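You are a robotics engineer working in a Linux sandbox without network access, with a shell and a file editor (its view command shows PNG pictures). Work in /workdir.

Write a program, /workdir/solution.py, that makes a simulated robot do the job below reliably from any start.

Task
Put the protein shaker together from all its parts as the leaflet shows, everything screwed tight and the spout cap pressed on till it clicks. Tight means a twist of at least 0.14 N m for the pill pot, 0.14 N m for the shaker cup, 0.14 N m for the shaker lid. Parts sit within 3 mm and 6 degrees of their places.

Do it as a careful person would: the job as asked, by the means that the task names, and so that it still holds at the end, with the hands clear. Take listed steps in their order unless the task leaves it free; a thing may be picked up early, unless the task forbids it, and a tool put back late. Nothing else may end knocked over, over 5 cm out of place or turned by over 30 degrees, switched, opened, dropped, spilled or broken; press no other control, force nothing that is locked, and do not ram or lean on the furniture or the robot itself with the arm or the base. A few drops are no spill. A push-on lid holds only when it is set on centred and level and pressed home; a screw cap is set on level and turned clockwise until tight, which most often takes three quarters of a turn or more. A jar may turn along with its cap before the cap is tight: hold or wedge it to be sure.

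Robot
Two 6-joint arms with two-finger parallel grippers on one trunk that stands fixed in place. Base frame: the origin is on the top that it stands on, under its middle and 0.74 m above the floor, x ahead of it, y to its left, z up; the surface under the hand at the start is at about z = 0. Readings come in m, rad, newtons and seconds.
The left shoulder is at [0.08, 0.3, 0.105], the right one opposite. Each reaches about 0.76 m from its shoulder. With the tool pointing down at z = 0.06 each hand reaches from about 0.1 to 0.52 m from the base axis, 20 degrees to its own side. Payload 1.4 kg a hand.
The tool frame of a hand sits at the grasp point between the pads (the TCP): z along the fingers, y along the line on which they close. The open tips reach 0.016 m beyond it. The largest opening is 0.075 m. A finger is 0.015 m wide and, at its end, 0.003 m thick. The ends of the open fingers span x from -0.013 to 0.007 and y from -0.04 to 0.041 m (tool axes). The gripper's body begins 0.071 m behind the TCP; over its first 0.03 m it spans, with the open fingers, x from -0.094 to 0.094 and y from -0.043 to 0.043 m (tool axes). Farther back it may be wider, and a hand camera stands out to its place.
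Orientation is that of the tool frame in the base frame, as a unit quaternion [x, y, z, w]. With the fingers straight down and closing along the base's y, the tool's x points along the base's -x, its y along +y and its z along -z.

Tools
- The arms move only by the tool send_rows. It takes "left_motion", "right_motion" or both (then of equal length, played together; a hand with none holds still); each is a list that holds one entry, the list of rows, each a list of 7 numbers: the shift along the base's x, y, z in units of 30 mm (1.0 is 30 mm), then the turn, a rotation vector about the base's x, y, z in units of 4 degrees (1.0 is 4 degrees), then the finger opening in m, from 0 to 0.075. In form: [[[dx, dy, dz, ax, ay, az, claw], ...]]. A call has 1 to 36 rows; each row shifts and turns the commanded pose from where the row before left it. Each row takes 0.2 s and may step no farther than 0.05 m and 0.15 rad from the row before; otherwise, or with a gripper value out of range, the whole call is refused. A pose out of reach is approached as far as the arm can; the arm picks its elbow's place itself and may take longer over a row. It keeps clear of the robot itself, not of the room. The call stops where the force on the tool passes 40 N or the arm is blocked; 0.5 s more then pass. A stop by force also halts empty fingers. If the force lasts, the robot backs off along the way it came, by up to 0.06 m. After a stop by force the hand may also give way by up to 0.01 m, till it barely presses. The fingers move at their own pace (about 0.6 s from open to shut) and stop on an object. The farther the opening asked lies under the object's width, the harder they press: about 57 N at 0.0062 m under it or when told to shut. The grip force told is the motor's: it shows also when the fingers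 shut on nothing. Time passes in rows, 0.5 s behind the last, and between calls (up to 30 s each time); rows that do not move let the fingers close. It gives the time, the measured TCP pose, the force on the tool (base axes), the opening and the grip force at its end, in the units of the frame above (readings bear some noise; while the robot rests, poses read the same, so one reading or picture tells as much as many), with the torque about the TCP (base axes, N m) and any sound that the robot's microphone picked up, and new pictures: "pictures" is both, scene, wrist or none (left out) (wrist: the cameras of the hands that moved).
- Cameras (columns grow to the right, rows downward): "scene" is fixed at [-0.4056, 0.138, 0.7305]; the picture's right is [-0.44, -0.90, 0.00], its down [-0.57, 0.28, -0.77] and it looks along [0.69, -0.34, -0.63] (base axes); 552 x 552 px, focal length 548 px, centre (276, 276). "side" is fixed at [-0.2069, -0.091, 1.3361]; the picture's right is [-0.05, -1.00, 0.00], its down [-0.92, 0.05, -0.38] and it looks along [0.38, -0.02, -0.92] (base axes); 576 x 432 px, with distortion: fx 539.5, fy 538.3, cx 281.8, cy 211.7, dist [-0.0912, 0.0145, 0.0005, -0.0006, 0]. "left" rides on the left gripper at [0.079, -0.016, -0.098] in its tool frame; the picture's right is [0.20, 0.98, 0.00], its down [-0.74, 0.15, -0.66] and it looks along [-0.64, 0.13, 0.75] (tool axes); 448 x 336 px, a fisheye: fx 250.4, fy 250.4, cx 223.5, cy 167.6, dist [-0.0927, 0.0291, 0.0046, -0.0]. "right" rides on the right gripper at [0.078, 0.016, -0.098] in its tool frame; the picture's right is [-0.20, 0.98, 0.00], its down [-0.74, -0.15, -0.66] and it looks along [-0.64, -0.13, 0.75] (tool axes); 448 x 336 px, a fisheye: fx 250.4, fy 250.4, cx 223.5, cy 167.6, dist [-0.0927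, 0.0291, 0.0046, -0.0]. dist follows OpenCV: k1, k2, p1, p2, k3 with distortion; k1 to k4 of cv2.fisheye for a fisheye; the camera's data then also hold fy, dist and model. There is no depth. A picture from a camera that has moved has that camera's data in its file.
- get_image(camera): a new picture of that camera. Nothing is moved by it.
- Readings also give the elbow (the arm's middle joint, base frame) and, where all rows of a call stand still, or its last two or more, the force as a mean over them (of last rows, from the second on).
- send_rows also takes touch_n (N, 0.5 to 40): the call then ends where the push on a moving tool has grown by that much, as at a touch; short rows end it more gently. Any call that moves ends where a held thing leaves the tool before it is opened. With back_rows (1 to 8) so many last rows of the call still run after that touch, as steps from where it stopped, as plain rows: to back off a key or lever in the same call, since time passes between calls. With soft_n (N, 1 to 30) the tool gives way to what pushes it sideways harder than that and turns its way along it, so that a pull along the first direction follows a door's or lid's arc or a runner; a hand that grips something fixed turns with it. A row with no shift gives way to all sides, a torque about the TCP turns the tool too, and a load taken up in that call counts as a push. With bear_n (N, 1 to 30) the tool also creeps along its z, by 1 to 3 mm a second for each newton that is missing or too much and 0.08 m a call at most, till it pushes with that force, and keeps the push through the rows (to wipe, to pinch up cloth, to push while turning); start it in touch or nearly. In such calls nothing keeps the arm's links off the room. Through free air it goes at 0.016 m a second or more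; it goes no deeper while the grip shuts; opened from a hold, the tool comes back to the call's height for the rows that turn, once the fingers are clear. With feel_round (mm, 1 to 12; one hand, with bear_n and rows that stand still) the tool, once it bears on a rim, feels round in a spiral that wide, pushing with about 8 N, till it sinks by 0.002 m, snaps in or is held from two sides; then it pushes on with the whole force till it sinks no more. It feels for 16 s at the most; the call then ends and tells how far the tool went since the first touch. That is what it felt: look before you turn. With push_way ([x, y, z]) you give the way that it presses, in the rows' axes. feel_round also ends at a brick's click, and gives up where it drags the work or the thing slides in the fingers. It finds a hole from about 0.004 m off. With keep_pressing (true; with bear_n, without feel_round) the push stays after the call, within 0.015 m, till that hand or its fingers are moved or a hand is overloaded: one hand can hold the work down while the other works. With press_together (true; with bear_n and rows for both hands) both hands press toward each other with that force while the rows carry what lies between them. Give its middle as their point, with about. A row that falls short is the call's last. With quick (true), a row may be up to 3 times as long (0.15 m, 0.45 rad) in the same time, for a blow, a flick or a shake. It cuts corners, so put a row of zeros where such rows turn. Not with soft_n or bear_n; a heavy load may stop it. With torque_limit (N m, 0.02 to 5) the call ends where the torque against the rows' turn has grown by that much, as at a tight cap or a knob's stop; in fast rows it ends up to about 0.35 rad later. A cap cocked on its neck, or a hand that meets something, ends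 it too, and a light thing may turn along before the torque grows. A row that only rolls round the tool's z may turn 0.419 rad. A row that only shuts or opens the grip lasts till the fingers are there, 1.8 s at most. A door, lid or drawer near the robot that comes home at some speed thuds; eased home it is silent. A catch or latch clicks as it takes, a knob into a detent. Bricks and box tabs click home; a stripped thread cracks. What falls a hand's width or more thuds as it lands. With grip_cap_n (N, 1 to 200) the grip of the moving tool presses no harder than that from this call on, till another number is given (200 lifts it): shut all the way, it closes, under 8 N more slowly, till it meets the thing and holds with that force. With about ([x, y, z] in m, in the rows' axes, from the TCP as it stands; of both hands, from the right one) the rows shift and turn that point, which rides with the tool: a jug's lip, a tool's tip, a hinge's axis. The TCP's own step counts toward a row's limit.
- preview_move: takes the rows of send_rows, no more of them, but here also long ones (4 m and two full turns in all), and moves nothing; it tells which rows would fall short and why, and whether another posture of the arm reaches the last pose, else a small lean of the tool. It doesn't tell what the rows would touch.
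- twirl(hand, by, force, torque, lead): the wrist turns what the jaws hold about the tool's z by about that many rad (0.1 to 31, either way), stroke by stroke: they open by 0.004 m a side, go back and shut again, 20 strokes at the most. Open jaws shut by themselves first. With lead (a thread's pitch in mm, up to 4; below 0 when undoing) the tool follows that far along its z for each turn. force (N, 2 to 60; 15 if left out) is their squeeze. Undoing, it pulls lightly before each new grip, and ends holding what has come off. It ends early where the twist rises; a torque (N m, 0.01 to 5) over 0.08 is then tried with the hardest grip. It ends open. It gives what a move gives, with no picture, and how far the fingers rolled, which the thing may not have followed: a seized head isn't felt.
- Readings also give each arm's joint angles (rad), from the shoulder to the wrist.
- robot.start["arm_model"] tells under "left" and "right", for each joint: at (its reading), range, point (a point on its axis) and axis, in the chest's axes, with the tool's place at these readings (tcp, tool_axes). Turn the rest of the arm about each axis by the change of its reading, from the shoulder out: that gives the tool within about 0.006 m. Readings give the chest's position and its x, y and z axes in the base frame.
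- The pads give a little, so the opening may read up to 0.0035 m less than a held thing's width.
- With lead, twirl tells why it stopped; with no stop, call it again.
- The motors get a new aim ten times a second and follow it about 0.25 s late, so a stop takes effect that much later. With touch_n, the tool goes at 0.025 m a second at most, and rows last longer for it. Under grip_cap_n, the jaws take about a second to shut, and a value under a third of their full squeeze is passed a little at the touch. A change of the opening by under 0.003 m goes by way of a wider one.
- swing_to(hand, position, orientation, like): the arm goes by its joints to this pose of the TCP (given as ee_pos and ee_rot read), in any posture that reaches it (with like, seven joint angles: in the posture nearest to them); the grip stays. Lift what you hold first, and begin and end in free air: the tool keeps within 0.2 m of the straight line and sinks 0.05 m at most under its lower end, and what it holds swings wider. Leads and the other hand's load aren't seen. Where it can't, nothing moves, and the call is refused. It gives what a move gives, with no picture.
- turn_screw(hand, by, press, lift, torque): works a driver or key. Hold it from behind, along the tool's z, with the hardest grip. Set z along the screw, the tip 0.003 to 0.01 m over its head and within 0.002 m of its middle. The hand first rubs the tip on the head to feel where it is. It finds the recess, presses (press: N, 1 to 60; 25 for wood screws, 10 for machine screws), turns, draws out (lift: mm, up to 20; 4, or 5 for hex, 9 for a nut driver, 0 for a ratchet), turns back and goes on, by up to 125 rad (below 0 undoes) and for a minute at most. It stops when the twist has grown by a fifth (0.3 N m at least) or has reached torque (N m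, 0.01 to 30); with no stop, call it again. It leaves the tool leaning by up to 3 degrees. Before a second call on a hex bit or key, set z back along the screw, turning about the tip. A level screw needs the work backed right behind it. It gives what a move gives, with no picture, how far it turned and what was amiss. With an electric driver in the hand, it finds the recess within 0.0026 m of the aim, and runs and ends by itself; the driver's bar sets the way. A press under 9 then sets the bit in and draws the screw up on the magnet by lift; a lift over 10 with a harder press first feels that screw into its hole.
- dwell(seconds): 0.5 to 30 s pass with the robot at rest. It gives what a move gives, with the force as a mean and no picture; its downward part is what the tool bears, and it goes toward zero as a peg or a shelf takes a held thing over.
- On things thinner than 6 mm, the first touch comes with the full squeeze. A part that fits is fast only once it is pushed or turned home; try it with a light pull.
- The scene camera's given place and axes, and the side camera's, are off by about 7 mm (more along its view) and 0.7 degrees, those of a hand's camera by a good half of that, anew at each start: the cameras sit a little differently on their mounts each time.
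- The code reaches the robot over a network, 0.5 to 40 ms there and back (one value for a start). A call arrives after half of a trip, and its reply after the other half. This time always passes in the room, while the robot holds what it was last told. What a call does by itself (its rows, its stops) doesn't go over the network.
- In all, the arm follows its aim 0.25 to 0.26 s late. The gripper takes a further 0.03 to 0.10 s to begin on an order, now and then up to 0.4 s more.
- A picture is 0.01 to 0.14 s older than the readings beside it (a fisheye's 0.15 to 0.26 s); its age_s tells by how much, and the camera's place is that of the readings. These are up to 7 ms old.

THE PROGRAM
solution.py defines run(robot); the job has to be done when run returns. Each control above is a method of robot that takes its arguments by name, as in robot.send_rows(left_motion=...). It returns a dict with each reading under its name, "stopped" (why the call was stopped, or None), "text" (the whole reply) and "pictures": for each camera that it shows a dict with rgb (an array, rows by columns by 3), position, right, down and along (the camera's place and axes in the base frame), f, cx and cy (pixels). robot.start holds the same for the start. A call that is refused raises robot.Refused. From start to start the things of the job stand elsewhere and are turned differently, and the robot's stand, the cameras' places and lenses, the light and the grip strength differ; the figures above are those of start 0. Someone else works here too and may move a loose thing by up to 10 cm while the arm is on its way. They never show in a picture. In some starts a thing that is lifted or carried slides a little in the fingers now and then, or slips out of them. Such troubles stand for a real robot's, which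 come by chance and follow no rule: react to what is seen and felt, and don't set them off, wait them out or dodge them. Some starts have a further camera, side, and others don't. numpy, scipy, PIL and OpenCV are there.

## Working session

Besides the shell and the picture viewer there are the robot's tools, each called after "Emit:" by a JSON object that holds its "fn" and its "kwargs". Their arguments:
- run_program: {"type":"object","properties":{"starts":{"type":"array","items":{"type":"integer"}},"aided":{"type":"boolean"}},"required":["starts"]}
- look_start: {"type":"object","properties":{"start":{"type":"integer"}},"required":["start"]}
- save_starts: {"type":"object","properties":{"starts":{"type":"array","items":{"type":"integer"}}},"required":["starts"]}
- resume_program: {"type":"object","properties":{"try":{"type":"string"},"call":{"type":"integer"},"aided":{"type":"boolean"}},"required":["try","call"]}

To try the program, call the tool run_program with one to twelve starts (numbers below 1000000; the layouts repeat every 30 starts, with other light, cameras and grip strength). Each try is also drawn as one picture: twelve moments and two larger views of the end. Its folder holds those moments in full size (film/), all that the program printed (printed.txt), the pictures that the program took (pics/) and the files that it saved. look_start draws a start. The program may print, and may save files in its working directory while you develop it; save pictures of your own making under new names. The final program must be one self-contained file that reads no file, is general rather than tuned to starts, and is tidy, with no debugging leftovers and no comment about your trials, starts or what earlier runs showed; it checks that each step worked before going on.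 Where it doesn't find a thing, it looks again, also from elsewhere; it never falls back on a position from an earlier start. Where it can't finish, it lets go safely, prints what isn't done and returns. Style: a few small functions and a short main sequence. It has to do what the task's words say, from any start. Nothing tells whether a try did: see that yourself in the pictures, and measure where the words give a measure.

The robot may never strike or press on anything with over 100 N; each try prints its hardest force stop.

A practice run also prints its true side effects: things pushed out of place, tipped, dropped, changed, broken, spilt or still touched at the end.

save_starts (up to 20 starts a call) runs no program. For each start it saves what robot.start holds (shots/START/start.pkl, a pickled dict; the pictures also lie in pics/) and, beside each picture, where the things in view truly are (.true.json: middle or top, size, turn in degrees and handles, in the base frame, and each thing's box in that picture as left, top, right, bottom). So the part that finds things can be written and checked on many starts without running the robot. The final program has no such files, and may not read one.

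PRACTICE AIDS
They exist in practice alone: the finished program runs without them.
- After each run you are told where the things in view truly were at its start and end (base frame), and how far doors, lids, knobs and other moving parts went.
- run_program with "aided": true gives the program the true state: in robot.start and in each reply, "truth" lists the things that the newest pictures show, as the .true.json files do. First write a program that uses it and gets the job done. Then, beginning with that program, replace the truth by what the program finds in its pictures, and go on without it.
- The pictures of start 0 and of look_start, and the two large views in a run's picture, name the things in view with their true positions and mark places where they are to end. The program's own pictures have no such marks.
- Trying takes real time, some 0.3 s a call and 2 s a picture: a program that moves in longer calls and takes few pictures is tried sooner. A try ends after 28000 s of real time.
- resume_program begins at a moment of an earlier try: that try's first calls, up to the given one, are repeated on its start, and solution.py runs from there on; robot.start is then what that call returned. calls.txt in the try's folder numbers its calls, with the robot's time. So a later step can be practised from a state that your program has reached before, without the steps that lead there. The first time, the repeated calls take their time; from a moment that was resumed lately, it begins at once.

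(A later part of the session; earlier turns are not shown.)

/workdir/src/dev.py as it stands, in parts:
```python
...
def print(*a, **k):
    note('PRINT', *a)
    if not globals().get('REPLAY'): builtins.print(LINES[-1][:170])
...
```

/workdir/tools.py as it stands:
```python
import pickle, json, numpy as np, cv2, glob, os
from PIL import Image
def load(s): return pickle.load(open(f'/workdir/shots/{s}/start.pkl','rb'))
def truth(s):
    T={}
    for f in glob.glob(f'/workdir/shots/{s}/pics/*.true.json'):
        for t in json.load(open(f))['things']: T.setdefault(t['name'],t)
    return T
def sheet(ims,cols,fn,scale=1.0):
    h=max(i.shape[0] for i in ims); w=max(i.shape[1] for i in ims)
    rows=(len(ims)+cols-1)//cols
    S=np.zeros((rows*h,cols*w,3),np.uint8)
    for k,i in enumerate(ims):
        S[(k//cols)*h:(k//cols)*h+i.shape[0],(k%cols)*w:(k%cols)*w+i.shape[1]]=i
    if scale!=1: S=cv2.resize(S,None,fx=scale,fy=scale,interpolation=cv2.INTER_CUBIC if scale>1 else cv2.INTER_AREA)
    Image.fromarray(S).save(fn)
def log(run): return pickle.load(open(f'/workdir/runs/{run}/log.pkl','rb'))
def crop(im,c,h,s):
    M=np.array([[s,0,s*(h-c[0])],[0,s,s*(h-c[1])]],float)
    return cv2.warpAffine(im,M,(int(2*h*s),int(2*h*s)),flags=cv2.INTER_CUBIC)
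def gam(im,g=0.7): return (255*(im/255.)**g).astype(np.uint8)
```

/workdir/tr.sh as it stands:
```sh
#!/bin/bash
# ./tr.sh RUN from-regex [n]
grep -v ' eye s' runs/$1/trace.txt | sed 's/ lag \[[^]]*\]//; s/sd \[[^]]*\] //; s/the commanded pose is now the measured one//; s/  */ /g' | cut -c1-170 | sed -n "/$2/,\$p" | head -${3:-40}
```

Emit:
{"fn": "run_program", "kwargs": {"starts": [1,2,5,6,7,8], "aided": true}}

```text
start 1: the program ran to its end; ended at 1553 s after 1046 calls; force stops 0; side effects: none; picture: runs/030_start1/film.png
truly, at the start (base frame, m): powder pot middle [0.143, 0.009, 0.025], turned -74.0 degrees; powder scoop middle [0.204, 0.148, 0.022], turned 4.0 degrees; pill divider middle [0.367, -0.074, 0.012], turned 133.0 degrees; carry loop middle [0.323, -0.232, 0.004], turned 153.0 degrees; mixing grid middle [0.176, -0.231, 0.01], turned 159.0 degrees; pill pot middle [0.314, 0.069, 0.019], turned -84.0 degrees; shaker cup middle [0.259, -0.366, 0.081], turned 45.0 degrees; shaker lid middle [0.254, -0.109, 0.016], turned -102.0 degrees; spout cap middle [0.505, -0.28, 0.01], turned -89.0 degrees; red day pod middle [0.544, -0.482, 0.014], turned -41.0 degrees; green day pod middle [0.602, -0.424, 0.014], turned -48.0 degrees; blue day pod middle [0.66, -0.366, 0.014], turned -39.0 degrees; leaflet middle [0.522, 0.083, 0.133], turned -45.0 degrees; yellow day pod middle [0.593, -0.531, 0.014], turned -43.0 degrees; purple day pod middle [0.651, -0.473, 0.014], turned -47.0 degrees; pink day pod middle [0.709, -0.415, 0.014], turned -42.0 degrees
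truly, at the end (base frame, m): powder pot middle [0.181, 0.065, 0.025], turned -72.0 degrees; pill divider middle [0.176, 0.064, 0.065], turned 114.0 degrees; carry loop middle [0.174, 0.054, 0.218], turned -125.0 degrees; mixing grid middle [0.181, 0.065, 0.234], turned 122.0 degrees; pill pot middle [0.181, 0.065, 0.059], turned 114.0 degrees; shaker cup middle [0.181, 0.065, 0.151], turned -112.0 degrees; shaker lid middle [0.181, 0.065, 0.239], turned 105.0 degrees; spout cap middle [0.181, 0.065, 0.249], turned -13.0 degrees; leaflet middle [0.522, 0.083, 0.133], turned -45.0 degrees; red day pod middle [0.544, -0.482, 0.014], turned -41.0 degrees
#62 PRINT Trouble: the left arm cannot reach.
#585 PRINT Trouble: the cup does not go on.
#1046 PRINT The shaker is put together.
calls 1047 cpu 208

start 2: the program ran to its end; ended at 1130 s after 711 calls; force stops 0; side effects: none; picture: runs/030_start2/film.png
truly, at the start (base frame, m): powder pot middle [0.416, -0.387, 0.025], turned 135.0 degrees; powder scoop middle [0.152, -0.1, 0.022], turned -50.0 degrees; pill divider middle [0.251, -0.138, 0.012], turned -136.0 degrees; carry loop middle [0.487, -0.257, 0.004], turned -106.0 degrees; mixing grid middle [0.098, 0.142, 0.01], turned -110.0 degrees; pill pot middle [0.259, 0.032, 0.019], turned -37.0 degrees; shaker cup middle [0.626, -0.29, 0.081], turned -57.0 degrees; shaker lid middle [0.22, -0.383, 0.016], turned 92.0 degrees; spout cap middle [0.301, -0.105, 0.01], turned 25.0 degrees; green day pod middle [0.566, -0.459, 0.014], turned -48.0 degrees; red day pod middle [0.508, -0.517, 0.014], turned -41.0 degrees; blue day pod middle [0.624, -0.401, 0.014], turned -39.0 degrees; leaflet middle [0.451, 0.066, 0.133], turned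 -45.0 degrees; purple day pod middle [0.616, -0.508, 0.014], turned -47.0 degrees; yellow day pod middle [0.558, -0.566, 0.014], turned -43.0 degrees; pink day pod middle [0.674, -0.45, 0.014], turned -42.0 degrees
truly, at the end (base frame, m): powder pot middle [0.348, -0.173, 0.025], turned 154.0 degrees; powder scoop middle [0.349, -0.172, 0.026], turned -161.0 degrees; pill divider middle [0.344, -0.175, 0.065], turned 127.0 degrees; carry loop middle [0.34, -0.183, 0.218], turned -127.0 degrees; mixing grid middle [0.348, -0.173, 0.234], turned 139.0 degrees; pill pot middle [0.348, -0.173, 0.059], turned -4.0 degrees; shaker cup middle [0.348, -0.173, 0.151], turned 146.0 degrees; shaker lid middle [0.348, -0.173, 0.239], turned -5.0 degrees; spout cap middle [0.348, -0.173, 0.249], turned 101.0 degrees; leaflet middle [0.451, 0.066, 0.133], turned -45.0 degrees; red day pod middle [0.508, -0.517, 0.014], turned -41.0 degrees; green day pod middle [0.566, -0.459, 0.014], turned -48.0 degrees
#711 PRINT The shaker is put together.
calls 712 cpu 131

start 5: the program ran to its end; ended at 1015 s after 432 calls; force stops 0; side effects: none; picture: runs/030_start5/film.png
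truly, at the start (base frame, m): powder pot middle [0.275, -0.103, 0.025], turned 138.0 degrees; powder scoop middle [0.303, -0.223, 0.022], turned 59.0 degrees; pill divider middle [0.422, -0.166, 0.012], turned 163.0 degrees; carry loop middle [0.369, -0.048, 0.004], turned -85.0 degrees; mixing grid middle [0.161, -0.232, 0.01], turned 7.0 degrees; pill pot middle [0.268, 0.072, 0.019], turned -29.0 degrees; shaker cup middle [0.326, -0.404, 0.081], turned 132.0 degrees; shaker lid middle [0.466, -0.268, 0.016], turned -89.0 degrees; spout cap middle [0.603, -0.357, 0.01], turned -87.0 degrees; leaflet middle [0.512, 0.096, 0.133], turned -45.0 degrees; red day pod middle [0.579, -0.517, 0.014], turned -41.0 degrees; green day pod middle [0.637, -0.459, 0.014], turned -48.0 degrees; blue day pod middle [0.695, -0.401, 0.014], turned -39.0 degrees; yellow day pod middle [0.629, -0.566, 0.014], turned -43.0 degrees; purple day pod middle [0.687, -0.508, 0.014], turned -47.0 degrees; pink day pod middle [0.745, -0.45, 0.014], turned -42.0 degrees
truly, at the end (base frame, m): powder pot middle [0.281, -0.104, 0.025], turned 138.0 degrees; pill divider middle [0.422, -0.166, 0.012], turned 163.0 degrees; carry loop middle [0.369, -0.048, 0.004], turned -85.0 degrees; mixing grid middle [0.161, -0.232, 0.01], turned 7.0 degrees; pill pot middle [0.281, -0.104, 0.06], turned 174.0 degrees; shaker cup middle [0.326, -0.404, 0.081], turned 132.0 degrees; shaker lid middle [0.466, -0.268, 0.016], turned -89.0 degrees; spout cap middle [0.603, -0.357, 0.01], turned -87.0 degrees; leaflet middle [0.512, 0.096, 0.133], turned -45.0 degrees
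#200 PRINT Trouble: the fingers missed the pill pot.
#245 PRINT Trouble: the fingers missed the shaker.
#289 PRINT Trouble: the fingers missed the shaker.
#336 PRINT Trouble: the fingers missed the shaker.
#379 PRINT Trouble: the fingers missed the shaker.
#426 PRINT Trouble: the fingers missed the shaker.
#432 PRINT Not done: tighten the pill pot, put on the divider, put on the cup, tighten the cup, put on the carry loop, put on the mixing grid, put on the lid, tighten the
calls 433 cpu 261

start 6: the program ran to its end; ended at 1002 s after 505 calls; force stops 0; side effects: none; picture: runs/030_start6/film.png
truly, at the start (base frame, m): powder pot middle [0.314, -0.009, 0.025], turned -165.0 degrees; powder scoop middle [0.452, -0.205, 0.022], turned -51.0 degrees; pill divider middle [0.203, -0.052, 0.012], turned 24.0 degrees; carry loop middle [0.289, -0.166, 0.004], turned 30.0 degrees; mixing grid middle [0.38, -0.096, 0.01], turned -39.0 degrees; pill pot middle [0.197, 0.091, 0.019], turned -9.0 degrees; shaker cup middle [0.275, -0.358, 0.081], turned 70.0 degrees; shaker lid middle [0.079, -0.058, 0.016], turned 154.0 degrees; spout cap middle [0.416, -0.398, 0.01], turned -41.0 degrees; green day pod middle [0.531, -0.424, 0.014], turned -48.0 degrees; red day pod middle [0.473, -0.482, 0.014], turned -41.0 degrees; blue day pod middle [0.589, -0.366, 0.014], turned -39.0 degrees; purple day pod middle [0.581, -0.473, 0.014], turned -47.0 degrees; yellow day pod middle [0.523, -0.531, 0.014], turned -43.0 degrees; pink day pod middle [0.639, -0.415, 0.014], turned -42.0 degrees; orange day pod middle [0.672, -0.332, 0.014], turned -50.0 degrees
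truly, at the end (base frame, m): powder pot middle [0.379, -0.202, 0.025], turned 87.0 degrees; carry loop middle [0.305, -0.106, 0.004], turned 31.0 degrees; mixing grid middle [0.38, -0.096, 0.01], turned -39.0 degrees; pill pot middle [0.379, -0.202, 0.059], turned 46.0 degrees; shaker cup middle [0.379, -0.202, 0.151], turned -66.0 degrees; shaker lid middle [0.079, -0.058, 0.016], turned 154.0 degrees; spout cap middle [0.416, -0.398, 0.01], turned -41.0 degrees; red day pod middle [0.473, -0.482, 0.014], turned -41.0 degrees; green day pod middle [0.531, -0.424, 0.014], turned -48.0 degrees; yellow day pod middle [0.523, -0.531, 0.014], turned -43.0 degrees; blue day pod middle [0.589, -0.366, 0.014], turned -39.0 degrees; purple day pod middle [0.581, -0.473, 0.014], turned -47.0 degrees
#407 PRINT Trouble: the carry loop is not where it was.
#427 PRINT Trouble: the shaker cannot be looked at closely.
#446 PRINT Trouble: the shaker cannot be looked at closely.
#466 PRINT Trouble: the shaker cannot be looked at closely.
#486 PRINT Trouble: the shaker cannot be looked at closely.
#505 PRINT Trouble: the shaker cannot be looked at closely.
#505 PRINT Not done: put on the carry loop, put on the mixing grid, put on the lid, tighten the lid, put on the spout cap.
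calls 506 cpu 218

start 7: the program ran to its end; ended at 938 s after 279 calls; force stops 0; side effects: none; picture: runs/030_start7/film.png
truly, at the start (base frame, m): powder pot middle [0.402, -0.165, 0.025], turned 175.0 degrees; powder scoop middle [0.202, -0.233, 0.022], turned 149.0 degrees; pill divider middle [0.154, -0.033, 0.012], turned -47.0 degrees; carry loop middle [0.572, -0.203, 0.004], turned 122.0 degrees; mixing grid middle [0.28, -0.012, 0.01], turned -36.0 degrees; pill pot middle [0.194, 0.044, 0.019], turned 79.0 degrees; shaker cup middle [0.263, -0.113, 0.081], turned 61.0 degrees; shaker lid middle [0.311, -0.272, 0.016], turned 149.0 degrees; spout cap middle [0.135, -0.209, 0.01], turned 97.0 degrees; red day pod middle [0.508, -0.446, 0.014], turned -41.0 degrees; green day pod middle [0.566, -0.388, 0.014], turned -48.0 degrees; leaflet middle [0.464, 0.133, 0.133], turned -47.0 degrees; blue day pod middle [0.624, -0.33, 0.014], turned -39.0 degrees; yellow day pod middle [0.558, -0.496, 0.014], turned -43.0 degrees; purple day pod middle [0.616, -0.438, 0.014], turned -47.0 degrees; pink day pod middle [0.674, -0.38, 0.014], turned -42.0 degrees
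truly, at the end (base frame, m): powder pot middle [0.368, -0.041, 0.025], turned 4.0 degrees; powder scoop middle [0.366, -0.04, 0.026], turned -30.0 degrees; pill divider middle [0.154, -0.033, 0.012], turned -47.0 degrees; carry loop middle [0.572, -0.203, 0.004], turned 122.0 degrees; mixing grid middle [0.28, -0.012, 0.01], turned -36.0 degrees; pill pot middle [0.194, 0.044, 0.019], turned 79.0 degrees; shaker cup middle [0.263, -0.113, 0.081], turned 61.0 degrees; shaker lid middle [0.311, -0.272, 0.016], turned 149.0 degrees; spout cap middle [0.135, -0.209, 0.01], turned 97.0 degrees; leaflet middle [0.464, 0.133, 0.133], turned -47.0 degrees; red day pod middle [0.508, -0.446, 0.014], turned -41.0 degrees; green day pod middle [0.566, -0.388, 0.014], turned -48.0 degrees; yellow day pod middle [0.558, -0.496, 0.014], turned -43.0 degrees
#37 PRINT Trouble: the shaker is not where it was.
#122 PRINT Trouble: the scoop does not seem to sit right.
#153 PRINT Trouble: the scoop is not where it was.
#184 PRINT Trouble: the scoop is not where it was.
#216 PRINT Trouble: the scoop is not where it was.
#248 PRINT Trouble: the scoop is not where it was.
#278 PRINT Trouble: the scoop is not where it was.
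#279 PRINT Not done: put on the scoop, put on the pill pot, tighten the pill pot, put on the divider, put on the cup, tighten the cup, put on the carry loop, put on the m
calls 280 cpu 308

start 8: the program ran to its end; ended at 1069 s after 698 calls; force stops 0; side effects: none; picture: runs/030_start8/film.png
truly, at the start (base frame, m): powder pot middle [0.175, -0.157, 0.025], turned 105.0 degrees; powder scoop middle [0.333, -0.094, 0.022], turned -153.0 degrees; pill divider middle [0.256, 0.014, 0.012], turned -114.0 degrees; carry loop middle [0.475, -0.409, 0.004], turned -22.0 degrees; mixing grid middle [0.156, 0.099, 0.01], turned -144.0 degrees; pill pot middle [0.101, -0.093, 0.019], turned 158.0 degrees; shaker cup middle [0.448, -0.2, 0.081], turned -27.0 degrees; shaker lid middle [0.273, -0.319, 0.016], turned -142.0 degrees; spout cap middle [0.312, -0.259, 0.01], turned 96.0 degrees; green day pod middle [0.602, -0.494, 0.014], turned -48.0 degrees; leaflet middle [0.503, 0.02, 0.133], turned -45.0 degrees; red day pod middle [0.544, -0.552, 0.014], turned -41.0 degrees; blue day pod middle [0.66, -0.436, 0.014], turned -39.0 degrees; purple day pod middle [0.651, -0.544, 0.014], turned -47.0 degrees; orange day pod middle [0.742, -0.403, 0.014], turned -50.0 degrees; yellow day pod middle [0.593, -0.602, 0.014], turned -43.0 degrees
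truly, at the end (base frame, m): powder pot middle [0.253, -0.072, 0.025], turned 158.0 degrees; powder scoop middle [0.254, -0.07, 0.026], turned -141.0 degrees; pill divider middle [0.258, -0.071, 0.065], turned -79.0 degrees; carry loop middle [0.264, -0.065, 0.218], turned 28.0 degrees; mixing grid middle [0.252, -0.072, 0.234], turned -175.0 degrees; pill pot middle [0.253, -0.072, 0.059], turned -19.0 degrees; shaker cup middle [0.253, -0.072, 0.151], turned 179.0 degrees; shaker lid middle [0.253, -0.072, 0.239], turned 52.0 degrees; spout cap middle [0.253, -0.072, 0.249], turned 126.0 degrees; leaflet middle [0.503, 0.02, 0.133], turned -45.0 degrees
#698 PRINT The shaker is put together.
calls 699 cpu 136
```

```bash
cd /workdir; cat /tmp/dry_all.txt | sed 's/! The shaker is put together.;/OK/; s/calls [0-9]* //; s/MOVE to \[[^]]*\]/M/g' | grep -v 'OK' | cut -c1-400; grep -c 'put together' /tmp/dry_all.txt; ./tr.sh 030_start5 '== tighten pill' 40
```

```text
start 24: scoop r0 20; pill  r0 12; <r 12 t70 s60> divid r0 20; cup r40 18; <r 18 t60 s80> carry r38 19; mixin r38 19; lid r40 15; <r 15 t60 s90> ! Trouble: the left arm cannot reach.; # 152 
RuntimeError: gave up
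cpu 27
start 28: shake r0 23; M; scoop r0 24; M; scoop r-12 14; pill  r0 12; <r 12 t70 s60> divid r0 20; cup r30 16; <r 16 t60 s40> carry r30 10; mixin r38 19; lid r40 12; <l 12 t60 s60> ! Trouble: there is no room to work on the spout cap.; # 184 
RuntimeError: gave up
cpu 40
28
#136 == tighten pill pot t 270
#136 twist right 12.416 [ -90. 70. -40. -100.]
#139 look right shaker [0.1 0.1 0. ]
#147 r hold [0. 0. 0.] F [ 0.5 -0.3 1. ] Tz -0.020 w 0.0568 true [ 277. -103. 0.] tilt 0 0 yaw 138.0 132.0
#149 look left shaker [0.1 0.1 0.8]
#158 l hold [0. 0. 0.] F [ 0.5 -0.1 -0.5] Tz 0.020 w 0.049 true [ 277. -103. 0.] tilt 0 0 yaw 138.0 132.0
#161 l stroke 60 of 0 [0. 0. 0.] F [-0.9 -0.3 0. ] Tz 0.000 w 0.049 true [0. 0. 4.] tilt 0 0 yaw 167.0 138.0
#167 l stroke 60 of 60 [0. 0. 0.] F [-0.6 1.1 0.2] Tz -0.030 w 0.049 true [0. 0. 4.] tilt 0 0 yaw 108.0 138.0
#173 l stroke 60 of 120 [0. 0. 0.] F [-4.1 3.9 0.1] Tz 0.040 w 0.0485 true [1. 0. 3.] tilt 1 1 yaw 48.0 138.0
#179 l stroke 60 of 180 [0. 0. 0.] F [-0.1 -1.3 1.6] Tz 0.040 w 0.049 true [0. 0. 3.] tilt 1 1 yaw -11.0 138.0
#185 l stroke 60 of 239 [0. 0. 0.] F [-3.6 3.9 -0.3] Tz 0.010 w 0.049 true [0. 0. 2.] tilt 1 1 yaw -71.0 138.0
#191 l stroke 60 of 299 [0. 0. 0.] F [-1.8 2.7 1.6] Tz 0.070 w 0.0483 true [0. 0. 2.] tilt 1 1 yaw -130.0 137.0
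#197 l stroke 60 of 359 [0. 0. 0.] F [-1.5 3.4 1.2] Tz 0.020 w 0.049 true [0. 0. 1.] tilt 0 0 yaw 170.0 138.0
#200 PRINT Trouble: the fingers missed the pill pot.
#218 watch [-60. -25.] 0.230 worth 3.4 room 0.030 clear 0.320
#220 watch [75. 20.] 0.230 worth 3.3 room 0.048 clear 0.446
#222 watch [120. 20.] 0.230 worth 3.0 room 0.036 clear 0.446
#225 rests shaker [ 0. 90. 180.] [127. 10.3 89.5] true tilt 0
#225 twist right 12.416 [ -90. 70. -40. -100.]
#227 look right shaker [ 0.1 -0.1 -0. ]
#234 r hold [0. 0. 0.] F [-0.8 0. 2. ] Tz -0.020 w 0.0568 true [ 280. -104. 0.] tilt 0 0 yaw 138.0 132.0
#236 look left shaker [ 0. 0.3 -1.7]
#245 PRINT Trouble: the fingers missed the shaker.
#263 watch [-60. -25.] 0.230 worth 3.3 room 0.030 clear 0.318
#265 watch [75. 20.] 0.230 worth 3.3 room 0.048 clear 0.448
#267 watch [120. 20.] 0.230 worth 3.0 room 0.036 clear 0.448
#270 rests shaker [ 0. 90. 180.] [124.2 8.2 87.2] true tilt 0
#270 twist right 12.416 [ -90. 70. -40. -100.]
#272 look right shaker [ 0. -0. -0.]
#278 r hold [0. 0. 0.] F [ 0.2 -0.2 0.3] Tz -0.030 w 0.0568 true [ 280. -104. 0.] tilt 0 0 yaw 138.0 132.0
#280 look left shaker [-0. 0.2 -1.5]
#289 PRINT Trouble: the fingers missed the shaker.
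#307 watch [-60. -25.] 0.230 worth 3.4 room 0.030 clear 0.318
#309 watch [75. 20.] 0.230 worth 3.3 room 0.048 clear 0.449
#311 watch [120. 20.] 0.230 worth 3.0 room 0.036 clear 0.449
#314 rests shaker [ 0. 90. 180.] [128.9 8.6 89.4] true tilt 0
#314 twist right 12.416 [ -90. 70. -40. -100.]
#316 look right shaker [ 0.1 -0. -0. ]
#325 r hold [0. 0. 0.] F [-0.2 -0.3 -0.1] Tz 0.010 w 0.0568 true [ 281. -104. 0.] tilt 0 0 yaw 138.0 132.0
#327 look left shaker [-0. 0.1 -1. ]
```

```bash
cd /workdir && python3 - <<'E'
from tools import *
L=log('030_start5')
for k in list(range(195,201))+list(range(240,246))+[288,289]:
    n,kw,r=L[k]; h='left'
    print(k,n,{a:b for a,b in kw.items() if 'motion' not in a},[a for a in kw if 'motion' in a],np.round(np.array(r[h+'_ee_pos'])*1e3,1),'w',r[h+'_width'],r[h+'_grasp_force'],r[h+'_force'],r['time'])
T={t['name']:t for t in L[236][2]['truth']}; print(T['pill pot'],T['powder pot'])
sheet([gam(L[k][2]['pictures']['left']['rgb']) for k in (149,236)],2,'v/a.png')
E
grep -n "hold \[" runs/030_start{1,2,8,6}/trace.txt | cut -c1-150 | head -0
```

```text
195 send_rows {} ['left_motion'] [268.  -98.6  90.6] w 0.049 55.2 [-0.2, 1.7, 5.8] 374.7
196 send_rows {'torque_limit': 0.3} ['left_motion'] [280.1 -96.9  87.9] w 0.049 54.5 [-2.3, 4.0, 4.7] 378.9
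197 send_rows {} ['left_motion'] [280.1 -97.1  88.8] w 0.049 54.5 [-1.5, 3.4, 1.2] 379.6
198 send_rows {'grip_cap_n': 200} ['left_motion'] [280.6 -96.8  89.1] w 0.0612 0.1 [-0.3, 0.2, 0.1] 380.9
199 send_rows {} ['left_motion'] [268.3 -97.3  88.5] w 0.0612 0.0 [-0.4, 3.1, 0.1] 383.5
200 send_rows {'grip_cap_n': 200} ['left_motion'] [268.1 -98.3  89.2] w 0.0522 54.9 [-0.7, 1.9, 0.0] 384.9
240 send_rows {} ['left_motion'] [272.9 -99.4  87.3] w 0.0672 0.1 [-1.6, 2.0, 1.2] 505.3
241 send_rows {} ['left_motion'] [ 272.5 -100.9   88.6] w 0.0672 0.0 [-0.9, 2.2, -0.3] 506.0
242 send_rows {} ['left_motion'] [ 272.7 -100.7   88.5] w 0.0672 0.0 [0.2, -0.9, 0.2] 506.7
243 send_rows {} ['left_motion'] [ 272.2 -100.    86.5] w 0.0672 0.1 [0.6, -0.5, 1.5] 507.5
244 send_rows {'grip_cap_n': 6} ['left_motion'] [272.7 -99.6  86.6] w 0.0568 8.3 [-0.5, 1.0, 0.0] 509.2
245 send_rows {'grip_cap_n': 200} ['left_motion'] [272.1 -99.9  86.5] w 0.0559 53.4 [-1.0, 3.5, 0.4] 510.4
288 send_rows {'grip_cap_n': 6} ['left_motion'] [273.8 -99.7  86.9] w 0.0564 5.9 [0.1, 1.8, 0.3] 635.7
289 send_rows {'grip_cap_n': 200} ['left_motion'] [273.8 -99.6  86.7] w 0.0557 51.3 [-0.3, -0.5, -1.1] 637.0
{'name': 'pill pot', 'centre': [0.28, -0.104, 0.06], 'size': [0.058, 0.058, 0.038], 'yaw': 171.0, 'tilt': 0, 'foot_top_z': [0.041, 0.079]} {'name': 'powder pot', 'centre': [0.28, -0.104, 0.025], 'size': [0.058, 0.058, 0.049], 'yaw': 138.0, 'tilt': 0, 'foot_top_z': [0.0, 0.049]}
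```

View /workdir/v/a.png

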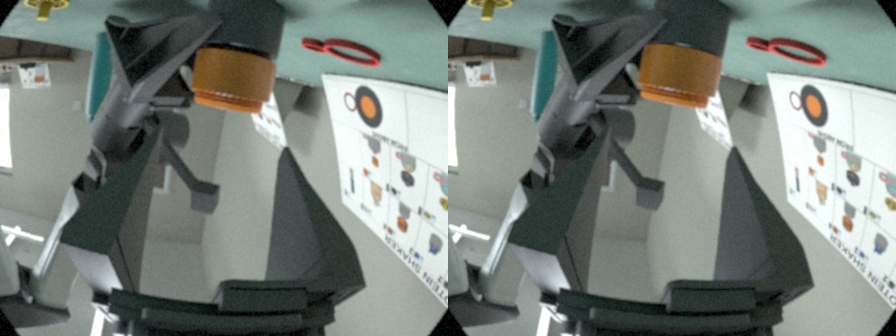

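```bash
cd /workdir && sed 's/ lag \[[^]]*\]//; s/F \[[^]]*\] Tz [-0-9.]* //; s/the commanded pose is now the measured one//; s/  */ /g' runs/030_start7/trace.txt | grep -v watch | cut -c1-150 | head -56
```

```text
#0 == survey t 0
#34 == choose_site t 100
#34 relocate shaker right 0.164 0.351
#37 look right shaker None
#37 PRINT Trouble: the shaker is not where it was.
#58 rests shaker [ 0. 90. 180.] [98.8 16.2 64.3] true tilt 0
#58 relocate shaker right 0.176 0.352
#60 look right shaker [-0. 0.1 -0.1]
#74 relocate shaker right 0.367 0.352
#74 relocate shaker left 0.367 0.352
#74 == put_on scoop t 266
#76 look right scoop [-0. -0.1 0. ]
#88 r eye s 0.42 0.50 [ 0.3 -1.9 61.7]
#88 l eye s 0.42 0.38 [-0.5 -0.8 61.4]
#88 r sd [0.4 0.4 0.8] [ 0.1 -1.8 61. ] w 0.0106 true [ 0. -1. 59.] tilt 0 0 yaw -27.0 10.0
#96 r eye s 0.47 0.52 [ 0.5 0.1 57.5]
#96 l eye s 0.38 0.37 [-0.4 0.3 53.2]
#96 r sd [0.4 0.4 0.8] [-0.5 0.9 53.5] w 0.0106 true [-1. 2. 52.] tilt 0 0 yaw -27.0 10.0
#103 r eye s 0.45 0.52 [ 0. 0.4 48.3]
#103 l eye s 0.38 0.41 [-0.1 -0.3 47. ]
#103 r sd [0.4 0.4 0.7] [-0.2 0.6 47.4] w 0.0106 true [-1. 1. 46.] tilt 0 0 yaw -27.0 10.0
#112 r eye s 0.43 0.50 [ 0.4 -0.4 41.2]
#112 l eye s 0.37 0.35 [ 0.6 -1.6 39.9]
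#112 r sd [0.4 0.4 0.8] [ 0.1 -0.3 40.4] w 0.0106 true [ 0. 0. 39.] tilt 0 0 yaw -27.0 10.0
#118 r lowered [0. 0. 1.] w 0.0106 true [-1. 0. 0.] tilt 0 0 yaw -27.0 11.0
#122 l eye s 0.43 0.22 [-1.1 -2.7 5.1]
#122 r eye s 0.42 0.41 [-1.7 1.3 2.9]
#122 l seated sd [0.5 0.5 0.9] [-1.1 0.6 5.8] w 0.0751 true [-2. 1. 0.] tilt 0 0 yaw -30.0 4.0
#122 PRINT Trouble: the scoop does not seem to sit right.
#143 rests shaker [ 0. 90. 180.] [83.3 24.5 54.5] true tilt 0
#151 on shaker [ 0. 3.8 6.8 15.4 0. -0.6] [-1.8 5.9 42.8] lean 1
#151 r eye s 0.35 0.29 [-1.9 7.1 46.1]
#151 l seated sd [0.6 1.4 5.1] [-1.9 7.1 46. ] w 0.0751 true [-2. 1. 0.] tilt 0 0 yaw -30.0 4.0
#151 relocate scoop right -0.994 0.017
#153 look right scoop None
#153 PRINT Trouble: the scoop is not where it was.
#174 rests shaker [ 0. 90. 180.] [90.6 29.6 49.1] true tilt 0
#182 on shaker [ 0. 5.1 4.6 15. 0. 0.5] [-2.1 6.3 42.8] lean 3
#182 r eye s 0.38 0.24 [-2.4 5.2 41.4]
#182 l seated sd [0.6 1.4 5.1] [-2.4 5.2 41.5] w 0.0751 true [-2. 1. 0.] tilt 0 0 yaw -30.0 4.0
#182 relocate scoop right -0.994 0.017
#184 look right scoop None
#184 PRINT Trouble: the scoop is not where it was.
#205 rests shaker [ 0. 90. 180.] [85.3 19.3 42.9] true tilt 0
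#214 on shaker [ 0. 4.1 9.2 15.3 0. 1. ] [-4.7 2.9 31. ] lean 2
#214 r eye s 0.37 0.30 [-4. 3.3 34.6]
#214 l seated sd [0.6 1.5 5.1] [-4. 3.2 34.5] w 0.0751 true [-2. 1. 0.] tilt 0 0 yaw -30.0 4.0
#214 relocate scoop right -0.994 0.017
#216 look right scoop None
#216 PRINT Trouble: the scoop is not where it was.
#218 TEXT right hand out of reach, approached as far as the arm can: row 5 (row 5: joint 4 at its end (1 is at the shoulder); short by 0.011 m and 0.0
#238 rests shaker [ 0. 90. 180.] [86.8 32.3 42.7] true tilt 0
#246 on shaker [ 0. 5.1 11.2 13. 0. 0.5] [-5.1 8.6 50.5] lean 5
#246 r eye s 0.39 0.22 [-2.5 4.7 53.2]
#246 l seated sd [0.6 1.3 5. ] [-2.5 4.7 53.2] w 0.0751 true [-2. 1. 0.] tilt 0 0 yaw -30.0 4.0
#246 relocate scoop right -0.994 0.017
```

```bash
cd /workdir && f() { sed 's/ lag \[[^]]*\]//; s/Tz [-0-9.]* //; s/the commanded pose is now the measured one//; s/  */ /g' runs/$1/trace.txt | grep -v watch | cut -c1-160 | sed -n "/$2/,\$p" | head -$3; }; f 030_start1 'cannot reach' 1; grep -B3 -m1 'cannot reach' runs/030_start1/trace.txt | cut -c1-200; f 030_start1 '== put_on cup' 50 | grep -v ' eye s'
```

```text
#62 PRINT Trouble: the left arm cannot reach.
#53 elsewhere scoop
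#53 relocate scoop left -0.992 0.016
#57 look left scoop [-0. -0. -0.]
#62 PRINT Trouble: the left arm cannot reach.
#412 == put_on cup t 725
#415 look right cup [-0.1 0.1 -0.1]
#430 r sd [0.8 4.8 1. ] [ 0.3 -8.2 21.5] F [-0.5 1.3 -0.7] w 0.0568 true [ 2. -3. 22.5] tilt 1 0 yaw 150.0 121.0
#438 r sd [0.8 4.8 1. ] [-0.6 -4.5 16.7] F [-0.3 -1.5 -2.3] w 0.0568 true [ 1. -1. 16.5] tilt 1 0 yaw 150.0 121.0
#447 r sd [0.8 4.9 1. ] [ 1.3 -3.7 12.5] F [-1.3 -3.8 -3.2] w 0.0568 true [ 2. 2. 12.5] tilt 1 0 yaw 150.0 121.0
#455 r sd [0.8 4.9 1.1] [ 0.5 -4.8 10.4] F [ 0.2 0.1 -1.9] w 0.0568 true [ 0. 1. 11.5] tilt 1 0 yaw 150.0 121.0
#458 r sd [0.8 4.8 1. ] [ 0.6 -3.5 11.9] F [-0.7 -3.5 -2.5] w 0.0568 true [ 0. 2. 12.5] tilt 1 0 yaw 150.0 121.0
#465 r sd [0.8 4.8 1.1] [-0.5 -3. 11.5] F [0.6 2.8 1.6] w 0.0568 true [-1. 2. 12.5] tilt 1 0 yaw 150.0 121.0
#472 r sd [0.8 4.8 1.2] [ 0. -1.9 8.8] F [-0.2 0. 7.3] w 0.0568 true [0. 3. 9.5] tilt 0 0 yaw 150.0 122.0
#480 r sd [0.8 4.9 0.9] [ 1.8 -8.8 23. ] F [ 0.5 0.4 -0.2] w 0.0568 true [ 3. -2. 23.5] tilt 1 0 yaw 150.0 122.0
#486 r sd [0.8 4.8 0.9] [ 0.1 -6.9 14.5] F [1.8 3.2 1.4] w 0.0568 true [ 1. -1. 15.5] tilt 1 0 yaw 150.0 122.0
#492 r sd [0.8 4.8 1. ] [-1.5 -4.2 12.6] F [-1.7 -2.1 -3.6] w 0.0568 true [ 1. 2. 14.5] tilt 1 0 yaw 150.0 122.0
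#500 r sd [0.8 4.8 1. ] [ 1. -4.5 12.9] F [-1.3 -3.4 -3.6] w 0.0568 true [ 1. 3. 13.5] tilt 1 0 yaw 150.0 122.0
#505 r sd [0.8 4.9 1.1] [ 0.9 -3.9 12.1] F [1.1 1.3 0.8] w 0.0568 true [ 1. 2. 12.5] tilt 1 0 yaw 150.0 122.0
#513 r sd [0.8 4.9 1.1] [ 0.5 -3.2 11.8] F [-0.4 -2.5 -2.6] w 0.0568 true [ 0. 4. 12.5] tilt 1 0 yaw 150.0 122.0
#525 r sd [0.8 4.8 1.2] [ 0.2 -2.9 8.5] F [0.8 0.2 7.1] w 0.0568 true [0. 3. 9.5] tilt 0 0 yaw 150.0 122.0
#530 r sd [0.8 4.8 0.9] [ 1.3 -9.2 22. ] F [-0.1 0.7 -1.6] w 0.0568 true [ 2. -3. 23.5] tilt 1 0 yaw 150.0 122.0
#538 r sd [0.8 4.8 0.9] [-0.4 -7.1 15. ] F [0.8 3.2 1.4] w 0.0568 true [ 2. -1. 16.5] tilt 1 0 yaw 150.0 122.0
#546 r sd [0.8 4.9 1.2] [-0.1 -5.2 11.6] F [0. 1.9 0.8] w 0.0568 true [ 0. 0. 11.5] tilt 1 0 yaw 150.0 122.0
#554 r sd [0.8 4.8 1.1] [ 0.7 -4. 12.1] F [ 0.7 -0.2 -1. ] w 0.0568 true [ 1. 1. 12.5] tilt 1 0 yaw 150.0 122.0
#562 r sd [0.8 4.8 1.1] [-0.1 -4.5 10.8] F [-0.3 1.2 1. ] w 0.0568 true [ 0. 2. 11.5] tilt 1 0 yaw 150.0 122.0
#570 r sd [0.8 4.8 1.1] [-0.1 -4.7 10.8] F [0.2 3.1 1.1] w 0.0568 true [ 0. 1. 11.5] tilt 1 0 yaw 150.0 122.0
#584 r sd [0.8 4.8 1.2] [ 0.3 -2.8 8.6] F [0.2 1.6 7. ] w 0.0568 true [0. 3. 9.5] tilt 0 0 yaw 150.0 122.0
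#585 PRINT Trouble: the cup does not go on.
#614 rests shaker [ 0. 90. 180.] [183.5 8.5 119.6] true tilt 0
#616 look left cup [-0. 0.2 -0.1]
#631 l sd [0.7 4. 0.8] [-0.2 3.1 25.6] F [ 1.8 -2.2 2. ] w 0.0568 true [ 0. 0. 24.5] tilt 0 0 yaw 76.0 122.0
```

```bash
cd /workdir && grep 'watch\|eye s' runs/030_start1/trace.txt | awk '{k=substr($1,2)+0; if (k>412 && k<450 || k>616 && k<645) print}' | cut -c1-120; python3 - <<'E'
from tools import *
L=log('030_start1'); ims=[]
for k in range(425,440):
    for n,p in L[k][2].get('pictures',{}).items(): ims.append(gam(p['rgb'])); print(k,n)
L=log('030_start7'); ims=ims[:3]+[gam(L[37][2]['pictures']['right']['rgb'])]
print([t['centre'] for k in (0,37,58) for t in L[k][2].get('truth') or [] if t['name']=='powder pot'])
sheet(ims,2,'v/a.png',0.9)
E
```

```text
#421 watch [-105.   42.] 0.230 worth 3.2 room 0.033 clear 0.117
#430       l eye s 0.42 0.56 [ 0.3 -8.4 21.5]
#430 watch [-105.   42.] 0.230 worth 0.7 room 0.032 clear 0.110
#438       l eye s 0.44 0.48 [-0.6 -4.6 16.7]
#438 watch [-105.   42.] 0.230 worth 0.7 room 0.032 clear 0.106
#447       l eye s 0.44 0.48 [ 1.3 -3.9 12.5]
#622 watch [90. 55.] 0.190 worth 3.1 room 0.025 clear 0.116
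#631       r eye s 0.41 0.45 [-0.2  3.2 25.6]
#631 watch [135.  55.] 0.190 worth 2.4 room 0.022 clear 0.114
#638       r eye s 0.42 0.48 [ 2.  -3.9 15. ]
429 right
430 left
437 right
438 left
[[0.402, -0.165, 0.025], [0.322, -0.178, 0.025], [0.322, -0.178, 0.025]]
```

View /workdir/v/a.png

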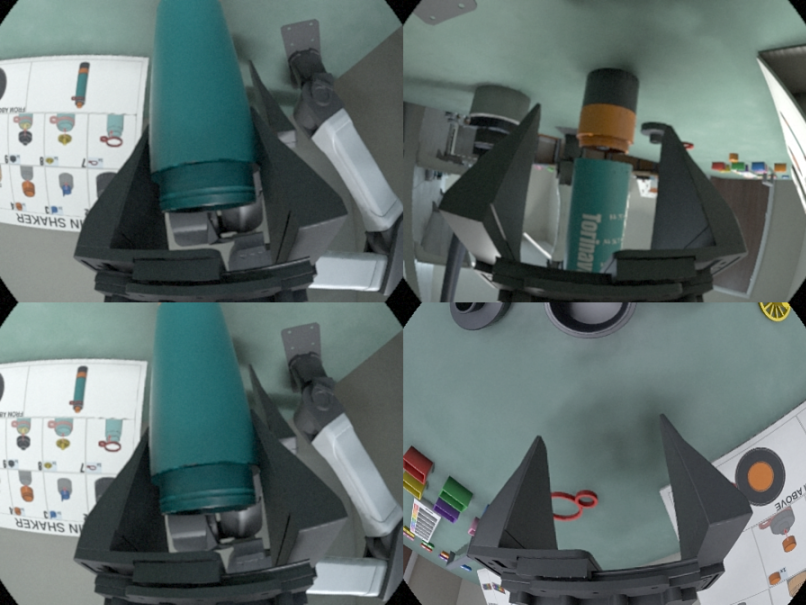

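```bash
cd /workdir && python3 - <<'E'
from tools import *
L=log('030_start7'); ims=[]
for k in list(range(121,123))+list(range(144,152)):
    for n,p in L[k][2].get('pictures',{}).items():
        if n in('left','right'): ims.append(gam(crop(p['rgb'],(224,150),85,1.6),0.6)); print(k,n,end=' ')
sheet(ims,5,'v/a.png')
E
```

```text
121 left 122 right 145 right 147 right 150 right 
```

View /workdir/v/a.png

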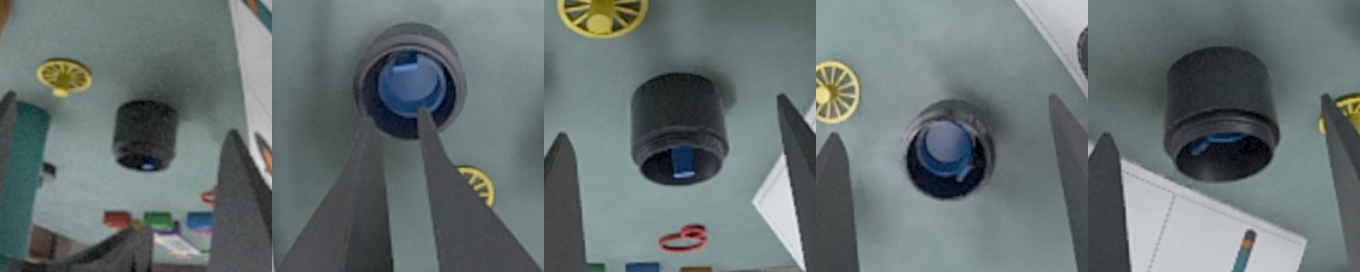

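```bash
cd /workdir && for s in 1 2 5 6 7 8; do echo -n "$s: "; stat -c %y runs/030_start$s/solution.py runs/030_start$s/trace.txt | cut -c12-19 | tr '\n' ' '; grep -h 'lowered \[0. 0. 1.\]' runs/030_start$s/trace.txt | sed 's/.*true/true/' | tr '\n' ' '; grep -h -m1 'seated sd' runs/030_start$s/trace.txt | sed 's/.*true/true/'; done; stat -c %y /tmp/dry_all.txt; grep -h 'push\|heard' runs/030_start{1,2,8}/trace.txt | sed 's/ lag \[[^]]*\]//; s/  */ /g' | cut -c1-140; grep -h 'stroke' runs/030_start{1,2,8}/trace.txt | grep -v 'stroke [4-9][0-9] \|stroke 1[01][0-9]' | sed 's/ lag \[[^]]*\]//; s/  */ /g; s/\[0. 0. 0.\] F/F/' | cut -c1-140
```

```text
1: 13:42:48 14:27:52 true [0. 1. 0.] tilt 1 0 yaw 151.0 -59.0 true [0. 0. 0.] tilt 0 0 yaw 150.0 -59.0
2: 13:43:04 14:17:17 true [1. 0. 0.] tilt 1 0 yaw -149.0 165.0 true [1. 0. 0.] tilt 0 0 yaw -148.0 167.0
5: 13:42:48 14:07:49 true [-1.  0.  0.] tilt 1 0 yaw -134.0 138.0 true [-1.  0.  0.] tilt 0 0 yaw -134.0 138.0
6: 13:43:05 14:09:06 true [1. 1. 0.] tilt 0 0 yaw -76.0 90.0 true [2. 2. 0.] tilt 0 0 yaw -74.0 92.0
7: 13:42:48 14:04:44 true [-1.  0.  0.] tilt 0 0 yaw -27.0 11.0 true [-2.  1.  0.] tilt 0 0 yaw -30.0 4.0
8: 13:42:47 14:16:51 true [0. 0. 0.] tilt 2 0 yaw -121.0 -180.0 true [2. 2. 0.] tilt 0 0 yaw -128.0 170.0
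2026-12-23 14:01:32.987003113 +0000
#1039 r push 6 [0. 0. 0.] F [0.2 0.7 7.8] Tz 0.000 w 0.029 true [ 0. -1. 0.5] tilt 2 0 yaw -13.0 105.0
#1040 TEXT heard: snap
#1040 r push 11 [0. 0. 0.] F [-0.5 1. 9.7] Tz -0.010 w 0.029 true [ 0. 0. -0.5] tilt 1 1 yaw -13.0 105.0
#703 r push 6 [0. 0. 0.] F [1.2 1.3 7.6] Tz 0.000 w 0.0286 true [0. 0. 0.5] tilt 1 0 yaw 100.0 -5.0
#704 TEXT heard: snap
#704 r push 11 [0. 0. 0.] F [2.3 0.3 9.2] Tz 0.000 w 0.0286 true [ 0. -1. -0.5] tilt 1 0 yaw 101.0 -5.0
#689 r push 6 [0. 0. 0.] F [-0.2 2.1 6.2] Tz 0.000 w 0.0287 true [0. 0. 0.5] tilt 1 0 yaw 126.0 52.0
#690 r push 11 [0. 0. 0.] F [ 0.5 -0.4 7.6] Tz 0.010 w 0.0287 true [0. 0. 0.5] tilt 1 0 yaw 126.0 52.0
#691 TEXT heard: snap
#691 r push 16 [0. 0. 0.] F [0. 0.2 8.6] Tz 0.040 w 0.0287 true [ 0. 0. -0.5] tilt 0 0 yaw 126.0 52.0
#228 r stroke 39 of 0 F [0.8 2.1 1.2] Tz 0.020 w 0.0485 true [0. 0. 5.] tilt 0 0 yaw -92.0 -58.0
#234 r stroke 39 of 39 F [-1.3 -3.5 -0.1] Tz 0.050 w 0.0485 true [0. 0. 4.] tilt 0 0 yaw -131.0 -58.0
#240 r stroke 39 of 78 F [-0.3 -3.7 0. ] Tz 0.100 w 0.0488 true [0. 0. 4.] tilt 0 0 yaw -171.0 -58.0
#246 r stroke 39 of 117 F [ 0.1 -2.2 0.4] Tz 0.130 w 0.0488 true [0. 0. 3.] tilt 0 0 yaw 150.0 -58.0
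#252 r stroke 39 of 157 F [-0.2 -1.8 0.6] Tz 0.070 w 0.0482 true [0. 0. 3.] tilt 0 0 yaw 110.0 -58.0
#258 r stroke 39 of 196 F [-0.1 -1.9 1.1] Tz 0.090 w 0.0485 true [0. 0. 3.] tilt 0 0 yaw 71.0 -58.0
#264 r stroke 39 of 235 F [ 1.8 -0.6 0.7] Tz 0.080 w 0.0488 true [0. 1. 2.] tilt 0 0 yaw 32.0 -58.0
#270 r stroke 39 of 275 F [-0.6 -2.5 0.6] Tz 0.110 w 0.0488 true [0. 0. 2.] tilt 0 0 yaw -7.0 -58.0
#276 r stroke 39 of 314 F [ 0.8 -1.6 -0.2] Tz 0.090 w 0.0482 true [0. 0. 2.] tilt 0 0 yaw -47.0 -58.0
#282 r stroke 39 of 353 F [ 0.3 -2.3 0.8] Tz 0.110 w 0.0488 true [0. 0. 1.] tilt 0 0 yaw -86.0 -58.0
#288 r stroke 39 of 392 F [-0.2 -2.5 0.9] Tz 0.080 w 0.0488 true [0. 0. 1.] tilt 0 0 yaw -125.0 -58.0
#294 r stroke 39 of 432 F [ 0.6 -2.3 0.1] Tz 0.080 w 0.0488 true [0. 0. 1.] tilt 0 0 yaw -164.0 -58.0
#306 r stroke 31 of 511 F [0.1 2.5 0.1] Tz -0.060 w 0.0485 true [-1. 0. 0.] tilt 1 1 yaw 125.0 -61.0
#312 r stroke 1 of 542 F [-1.6 -1.2 -0.8] Tz -0.060 w 0.0485 true [-1. 0. 0.] tilt 1 1 yaw 123.0 -62.0
#318 r stroke 2 of 543 F [-2.1 -3.4 -0.4] Tz -0.120 w 0.0485 true [0. 0. 0.] tilt 1 1 yaw 122.0 -64.0
#744 r stroke 0 of 537 F [-1.8 -1.8 -0.4] Tz -0.040 w 0.0568 true [0. 1. 0.5] tilt 1 1 yaw -104.0 121.0
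#750 r stroke 1 of 537 F [-1.9 -2.3 -0.4] Tz -0.050 w 0.0568 true [0. 1. 0.5] tilt 1 1 yaw -105.0 120.0
#977 r stroke 4 of 538 F [-2.3 -2.4 -0.1] Tz -0.060 w 0.0218 true [0. 0. 0.5] tilt 0 0 yaw 107.0 -108.0
#983 r stroke 1 of 541 F [-2.3 -2.3 0.1] Tz -0.110 w 0.0215 true [1. 0. 0.5] tilt 0 0 yaw 105.0 -112.0
#180 l stroke 39 of 0 F [-3.1 4. 0.7] Tz 0.040 w 0.0484 true [ 0. -1. 4.] tilt 0 0 yaw 148.0 167.0
#192 l stroke 39 of 79 F [-3.6 3.8 1. ] Tz 0.040 w 0.0491 true [0. 0. 4.] tilt 0 0 yaw 71.0 166.0
#204 l stroke 39 of 158 F [-4.5 3.8 -0.6] Tz 0.050 w 0.0484 true [ 0. -1. 3.] tilt 0 0 yaw -9.0 167.0
#216 l stroke 39 of 237 F [-3.8 6.1 2.7] Tz 0.070 w 0.0491 true [0. 0. 2.] tilt 0 0 yaw -88.0 166.0
#222 l stroke 39 of 277 F [-2.4 2.6 2.7] Tz 0.080 w 0.0484 true [ 0. -1. 2.] tilt 0 0 yaw -127.0 166.0
#228 l stroke 39 of 316 F [0.4 1.7 2.9] Tz 0.010 w 0.0484 true [0. 0. 2.] tilt 0 0 yaw -166.0 166.0
#234 l stroke 39 of 355 F [-0.2 0.9 0.1] Tz 0.060 w 0.0486 true [0. 0. 1.] tilt 0 0 yaw 155.0 166.0
#240 l stroke 39 of 394 F [-4.1 3.8 0.2] Tz 0.090 w 0.0491 true [0. 0. 1.] tilt 0 0 yaw 115.0 166.0
#252 l stroke 39 of 473 F [-1.2 2.3 2.8] Tz 0.080 w 0.0484 true [-1. 0. 0.] tilt 0 0 yaw 36.0 166.0
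#258 l stroke 29 of 512 F [ 1.4 0.1 -0.6] Tz -0.060 w 0.0486 true [0. 0. 0.] tilt 1 0 yaw 7.0 164.0
#264 l stroke 2 of 541 F [ 0.1 2.6 -0.7] Tz -0.050 w 0.0484 true [1. 1. 0.] tilt 1 1 yaw 5.0 162.0
#270 l stroke 0 of 543 F [-1.5 2.9 -0.7] Tz -0.050 w 0.0484 true [0. 0. 0.] tilt 1 1 yaw 4.0 162.0
#433 l stroke 0 of 538 F [-0.9 3.8 0. ] Tz -0.040 w 0.0572 true [1. 1. 0.5] tilt 1 1 yaw 154.0 4.0
#439 l stroke 0 of 538 F [ 0.1 -1.4 0.7] Tz 0.000 w 0.0572 true [1. 1. 0.5] tilt 1 1 yaw 153.0 3.0
#645 l stroke 2 of 545 F [ 0.2 -2.3 3.5] Tz -0.160 w 0.0218 true [0. 0. 0.5] tilt 0 0 yaw 1.0 152.0
#651 l stroke 6 of 547 F [-2.2 4.3 -3. ] Tz 0.010 w 0.0216 true [0. 0. 0.5] tilt 0 0 yaw -5.0 146.0
#234 l stroke 17 of 541 F [-0.3 0.7 1.5] Tz -0.120 w 0.0489 true [0. 0. 0.] tilt 1 1 yaw -10.0 166.0
#240 l stroke 4 of 558 F [-1.3 4.3 -0.1] Tz -0.080 w 0.0483 true [0. 0. 0.] tilt 1 1 yaw -14.0 163.0
#417 l stroke 5 of 537 F [-0.5 0.8 -0.3] Tz 0.010 w 0.0568 true [ 1. -1. 0.5] tilt 1 1 yaw -179.0 -16.0
#423 l stroke 0 of 541 F [-0.4 2.9 -0.4] Tz -0.010 w 0.0573 true [ 2. -1. 0.5] tilt 1 1 yaw -179.0 -17.0
#637 r stroke 1 of 538 F [-2.9 0.3 0.2] Tz -0.070 w 0.0218 true [-1. 2. 0.5] tilt 1 1 yaw 53.0 180.0
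#643 r stroke 2 of 539 F [-2.2 1. -0.1] Tz -0.070 w 0.0218 true [-1. 1. 0.5] tilt 1 1 yaw 52.0 179.0
```

```bash
cd /workdir && ./tr.sh 030_start1 '== choose' 14; grep -h 'SLID\|LOAD NOT' runs/030_start*/trace.txt | cut -c1-110 | head -30; grep -h '==' runs/030_start2/trace.txt | tr '\n' ' '
```

```text
#34 == choose_site t 99
#34 relocate shaker left 0.211 0.340
#37 look left shaker [-0. 0. -0.]
#42 LOAD NOT SEEN score 0.23
#49 relocate shaker left 0.357 0.342
#49 relocate shaker right 0.357 0.348
#49 == put_on scoop t 151
#53 look right scoop [-0.2 -0.1 0. ]
#53 elsewhere scoop
#53 relocate scoop left -0.992 0.016
#57 look left scoop [-0. -0. -0.]
#62 PRINT Trouble: the left arm cannot reach.
#84 watch [ 45. -25.] 0.190 worth 4.0 room 0.030 clear 0.301
#86 watch [-105. 20.] 0.190 worth 4.0 room 0.031 clear 0.373
#42 LOAD NOT SEEN score 0.23
#995 SLID [0.4 2.6 0.5] [-2.   0.2  0.6] lean 1.0 score 0.64
#473 SLID [1.1 2.3 0.5] [ 2.9 -1.2 -1.2] lean 0.3 score 0.56
#0 == survey  t 0 #35 == choose_site  t 102 #50 == put_on scoop t 155 #107 == put_on pill pot t 237 #157 == tighten pill pot t 300 #274 == put_on divider t 482 #318 == put_on cup t 542 #367 == tighten cup t 603 #443 == put_on carry loop t 745 #490 == put_on mixing grid t 805 #533 == put_on lid t 859 #577 == tighten lid t 913 #655 == put_on spout cap t 1050 
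```

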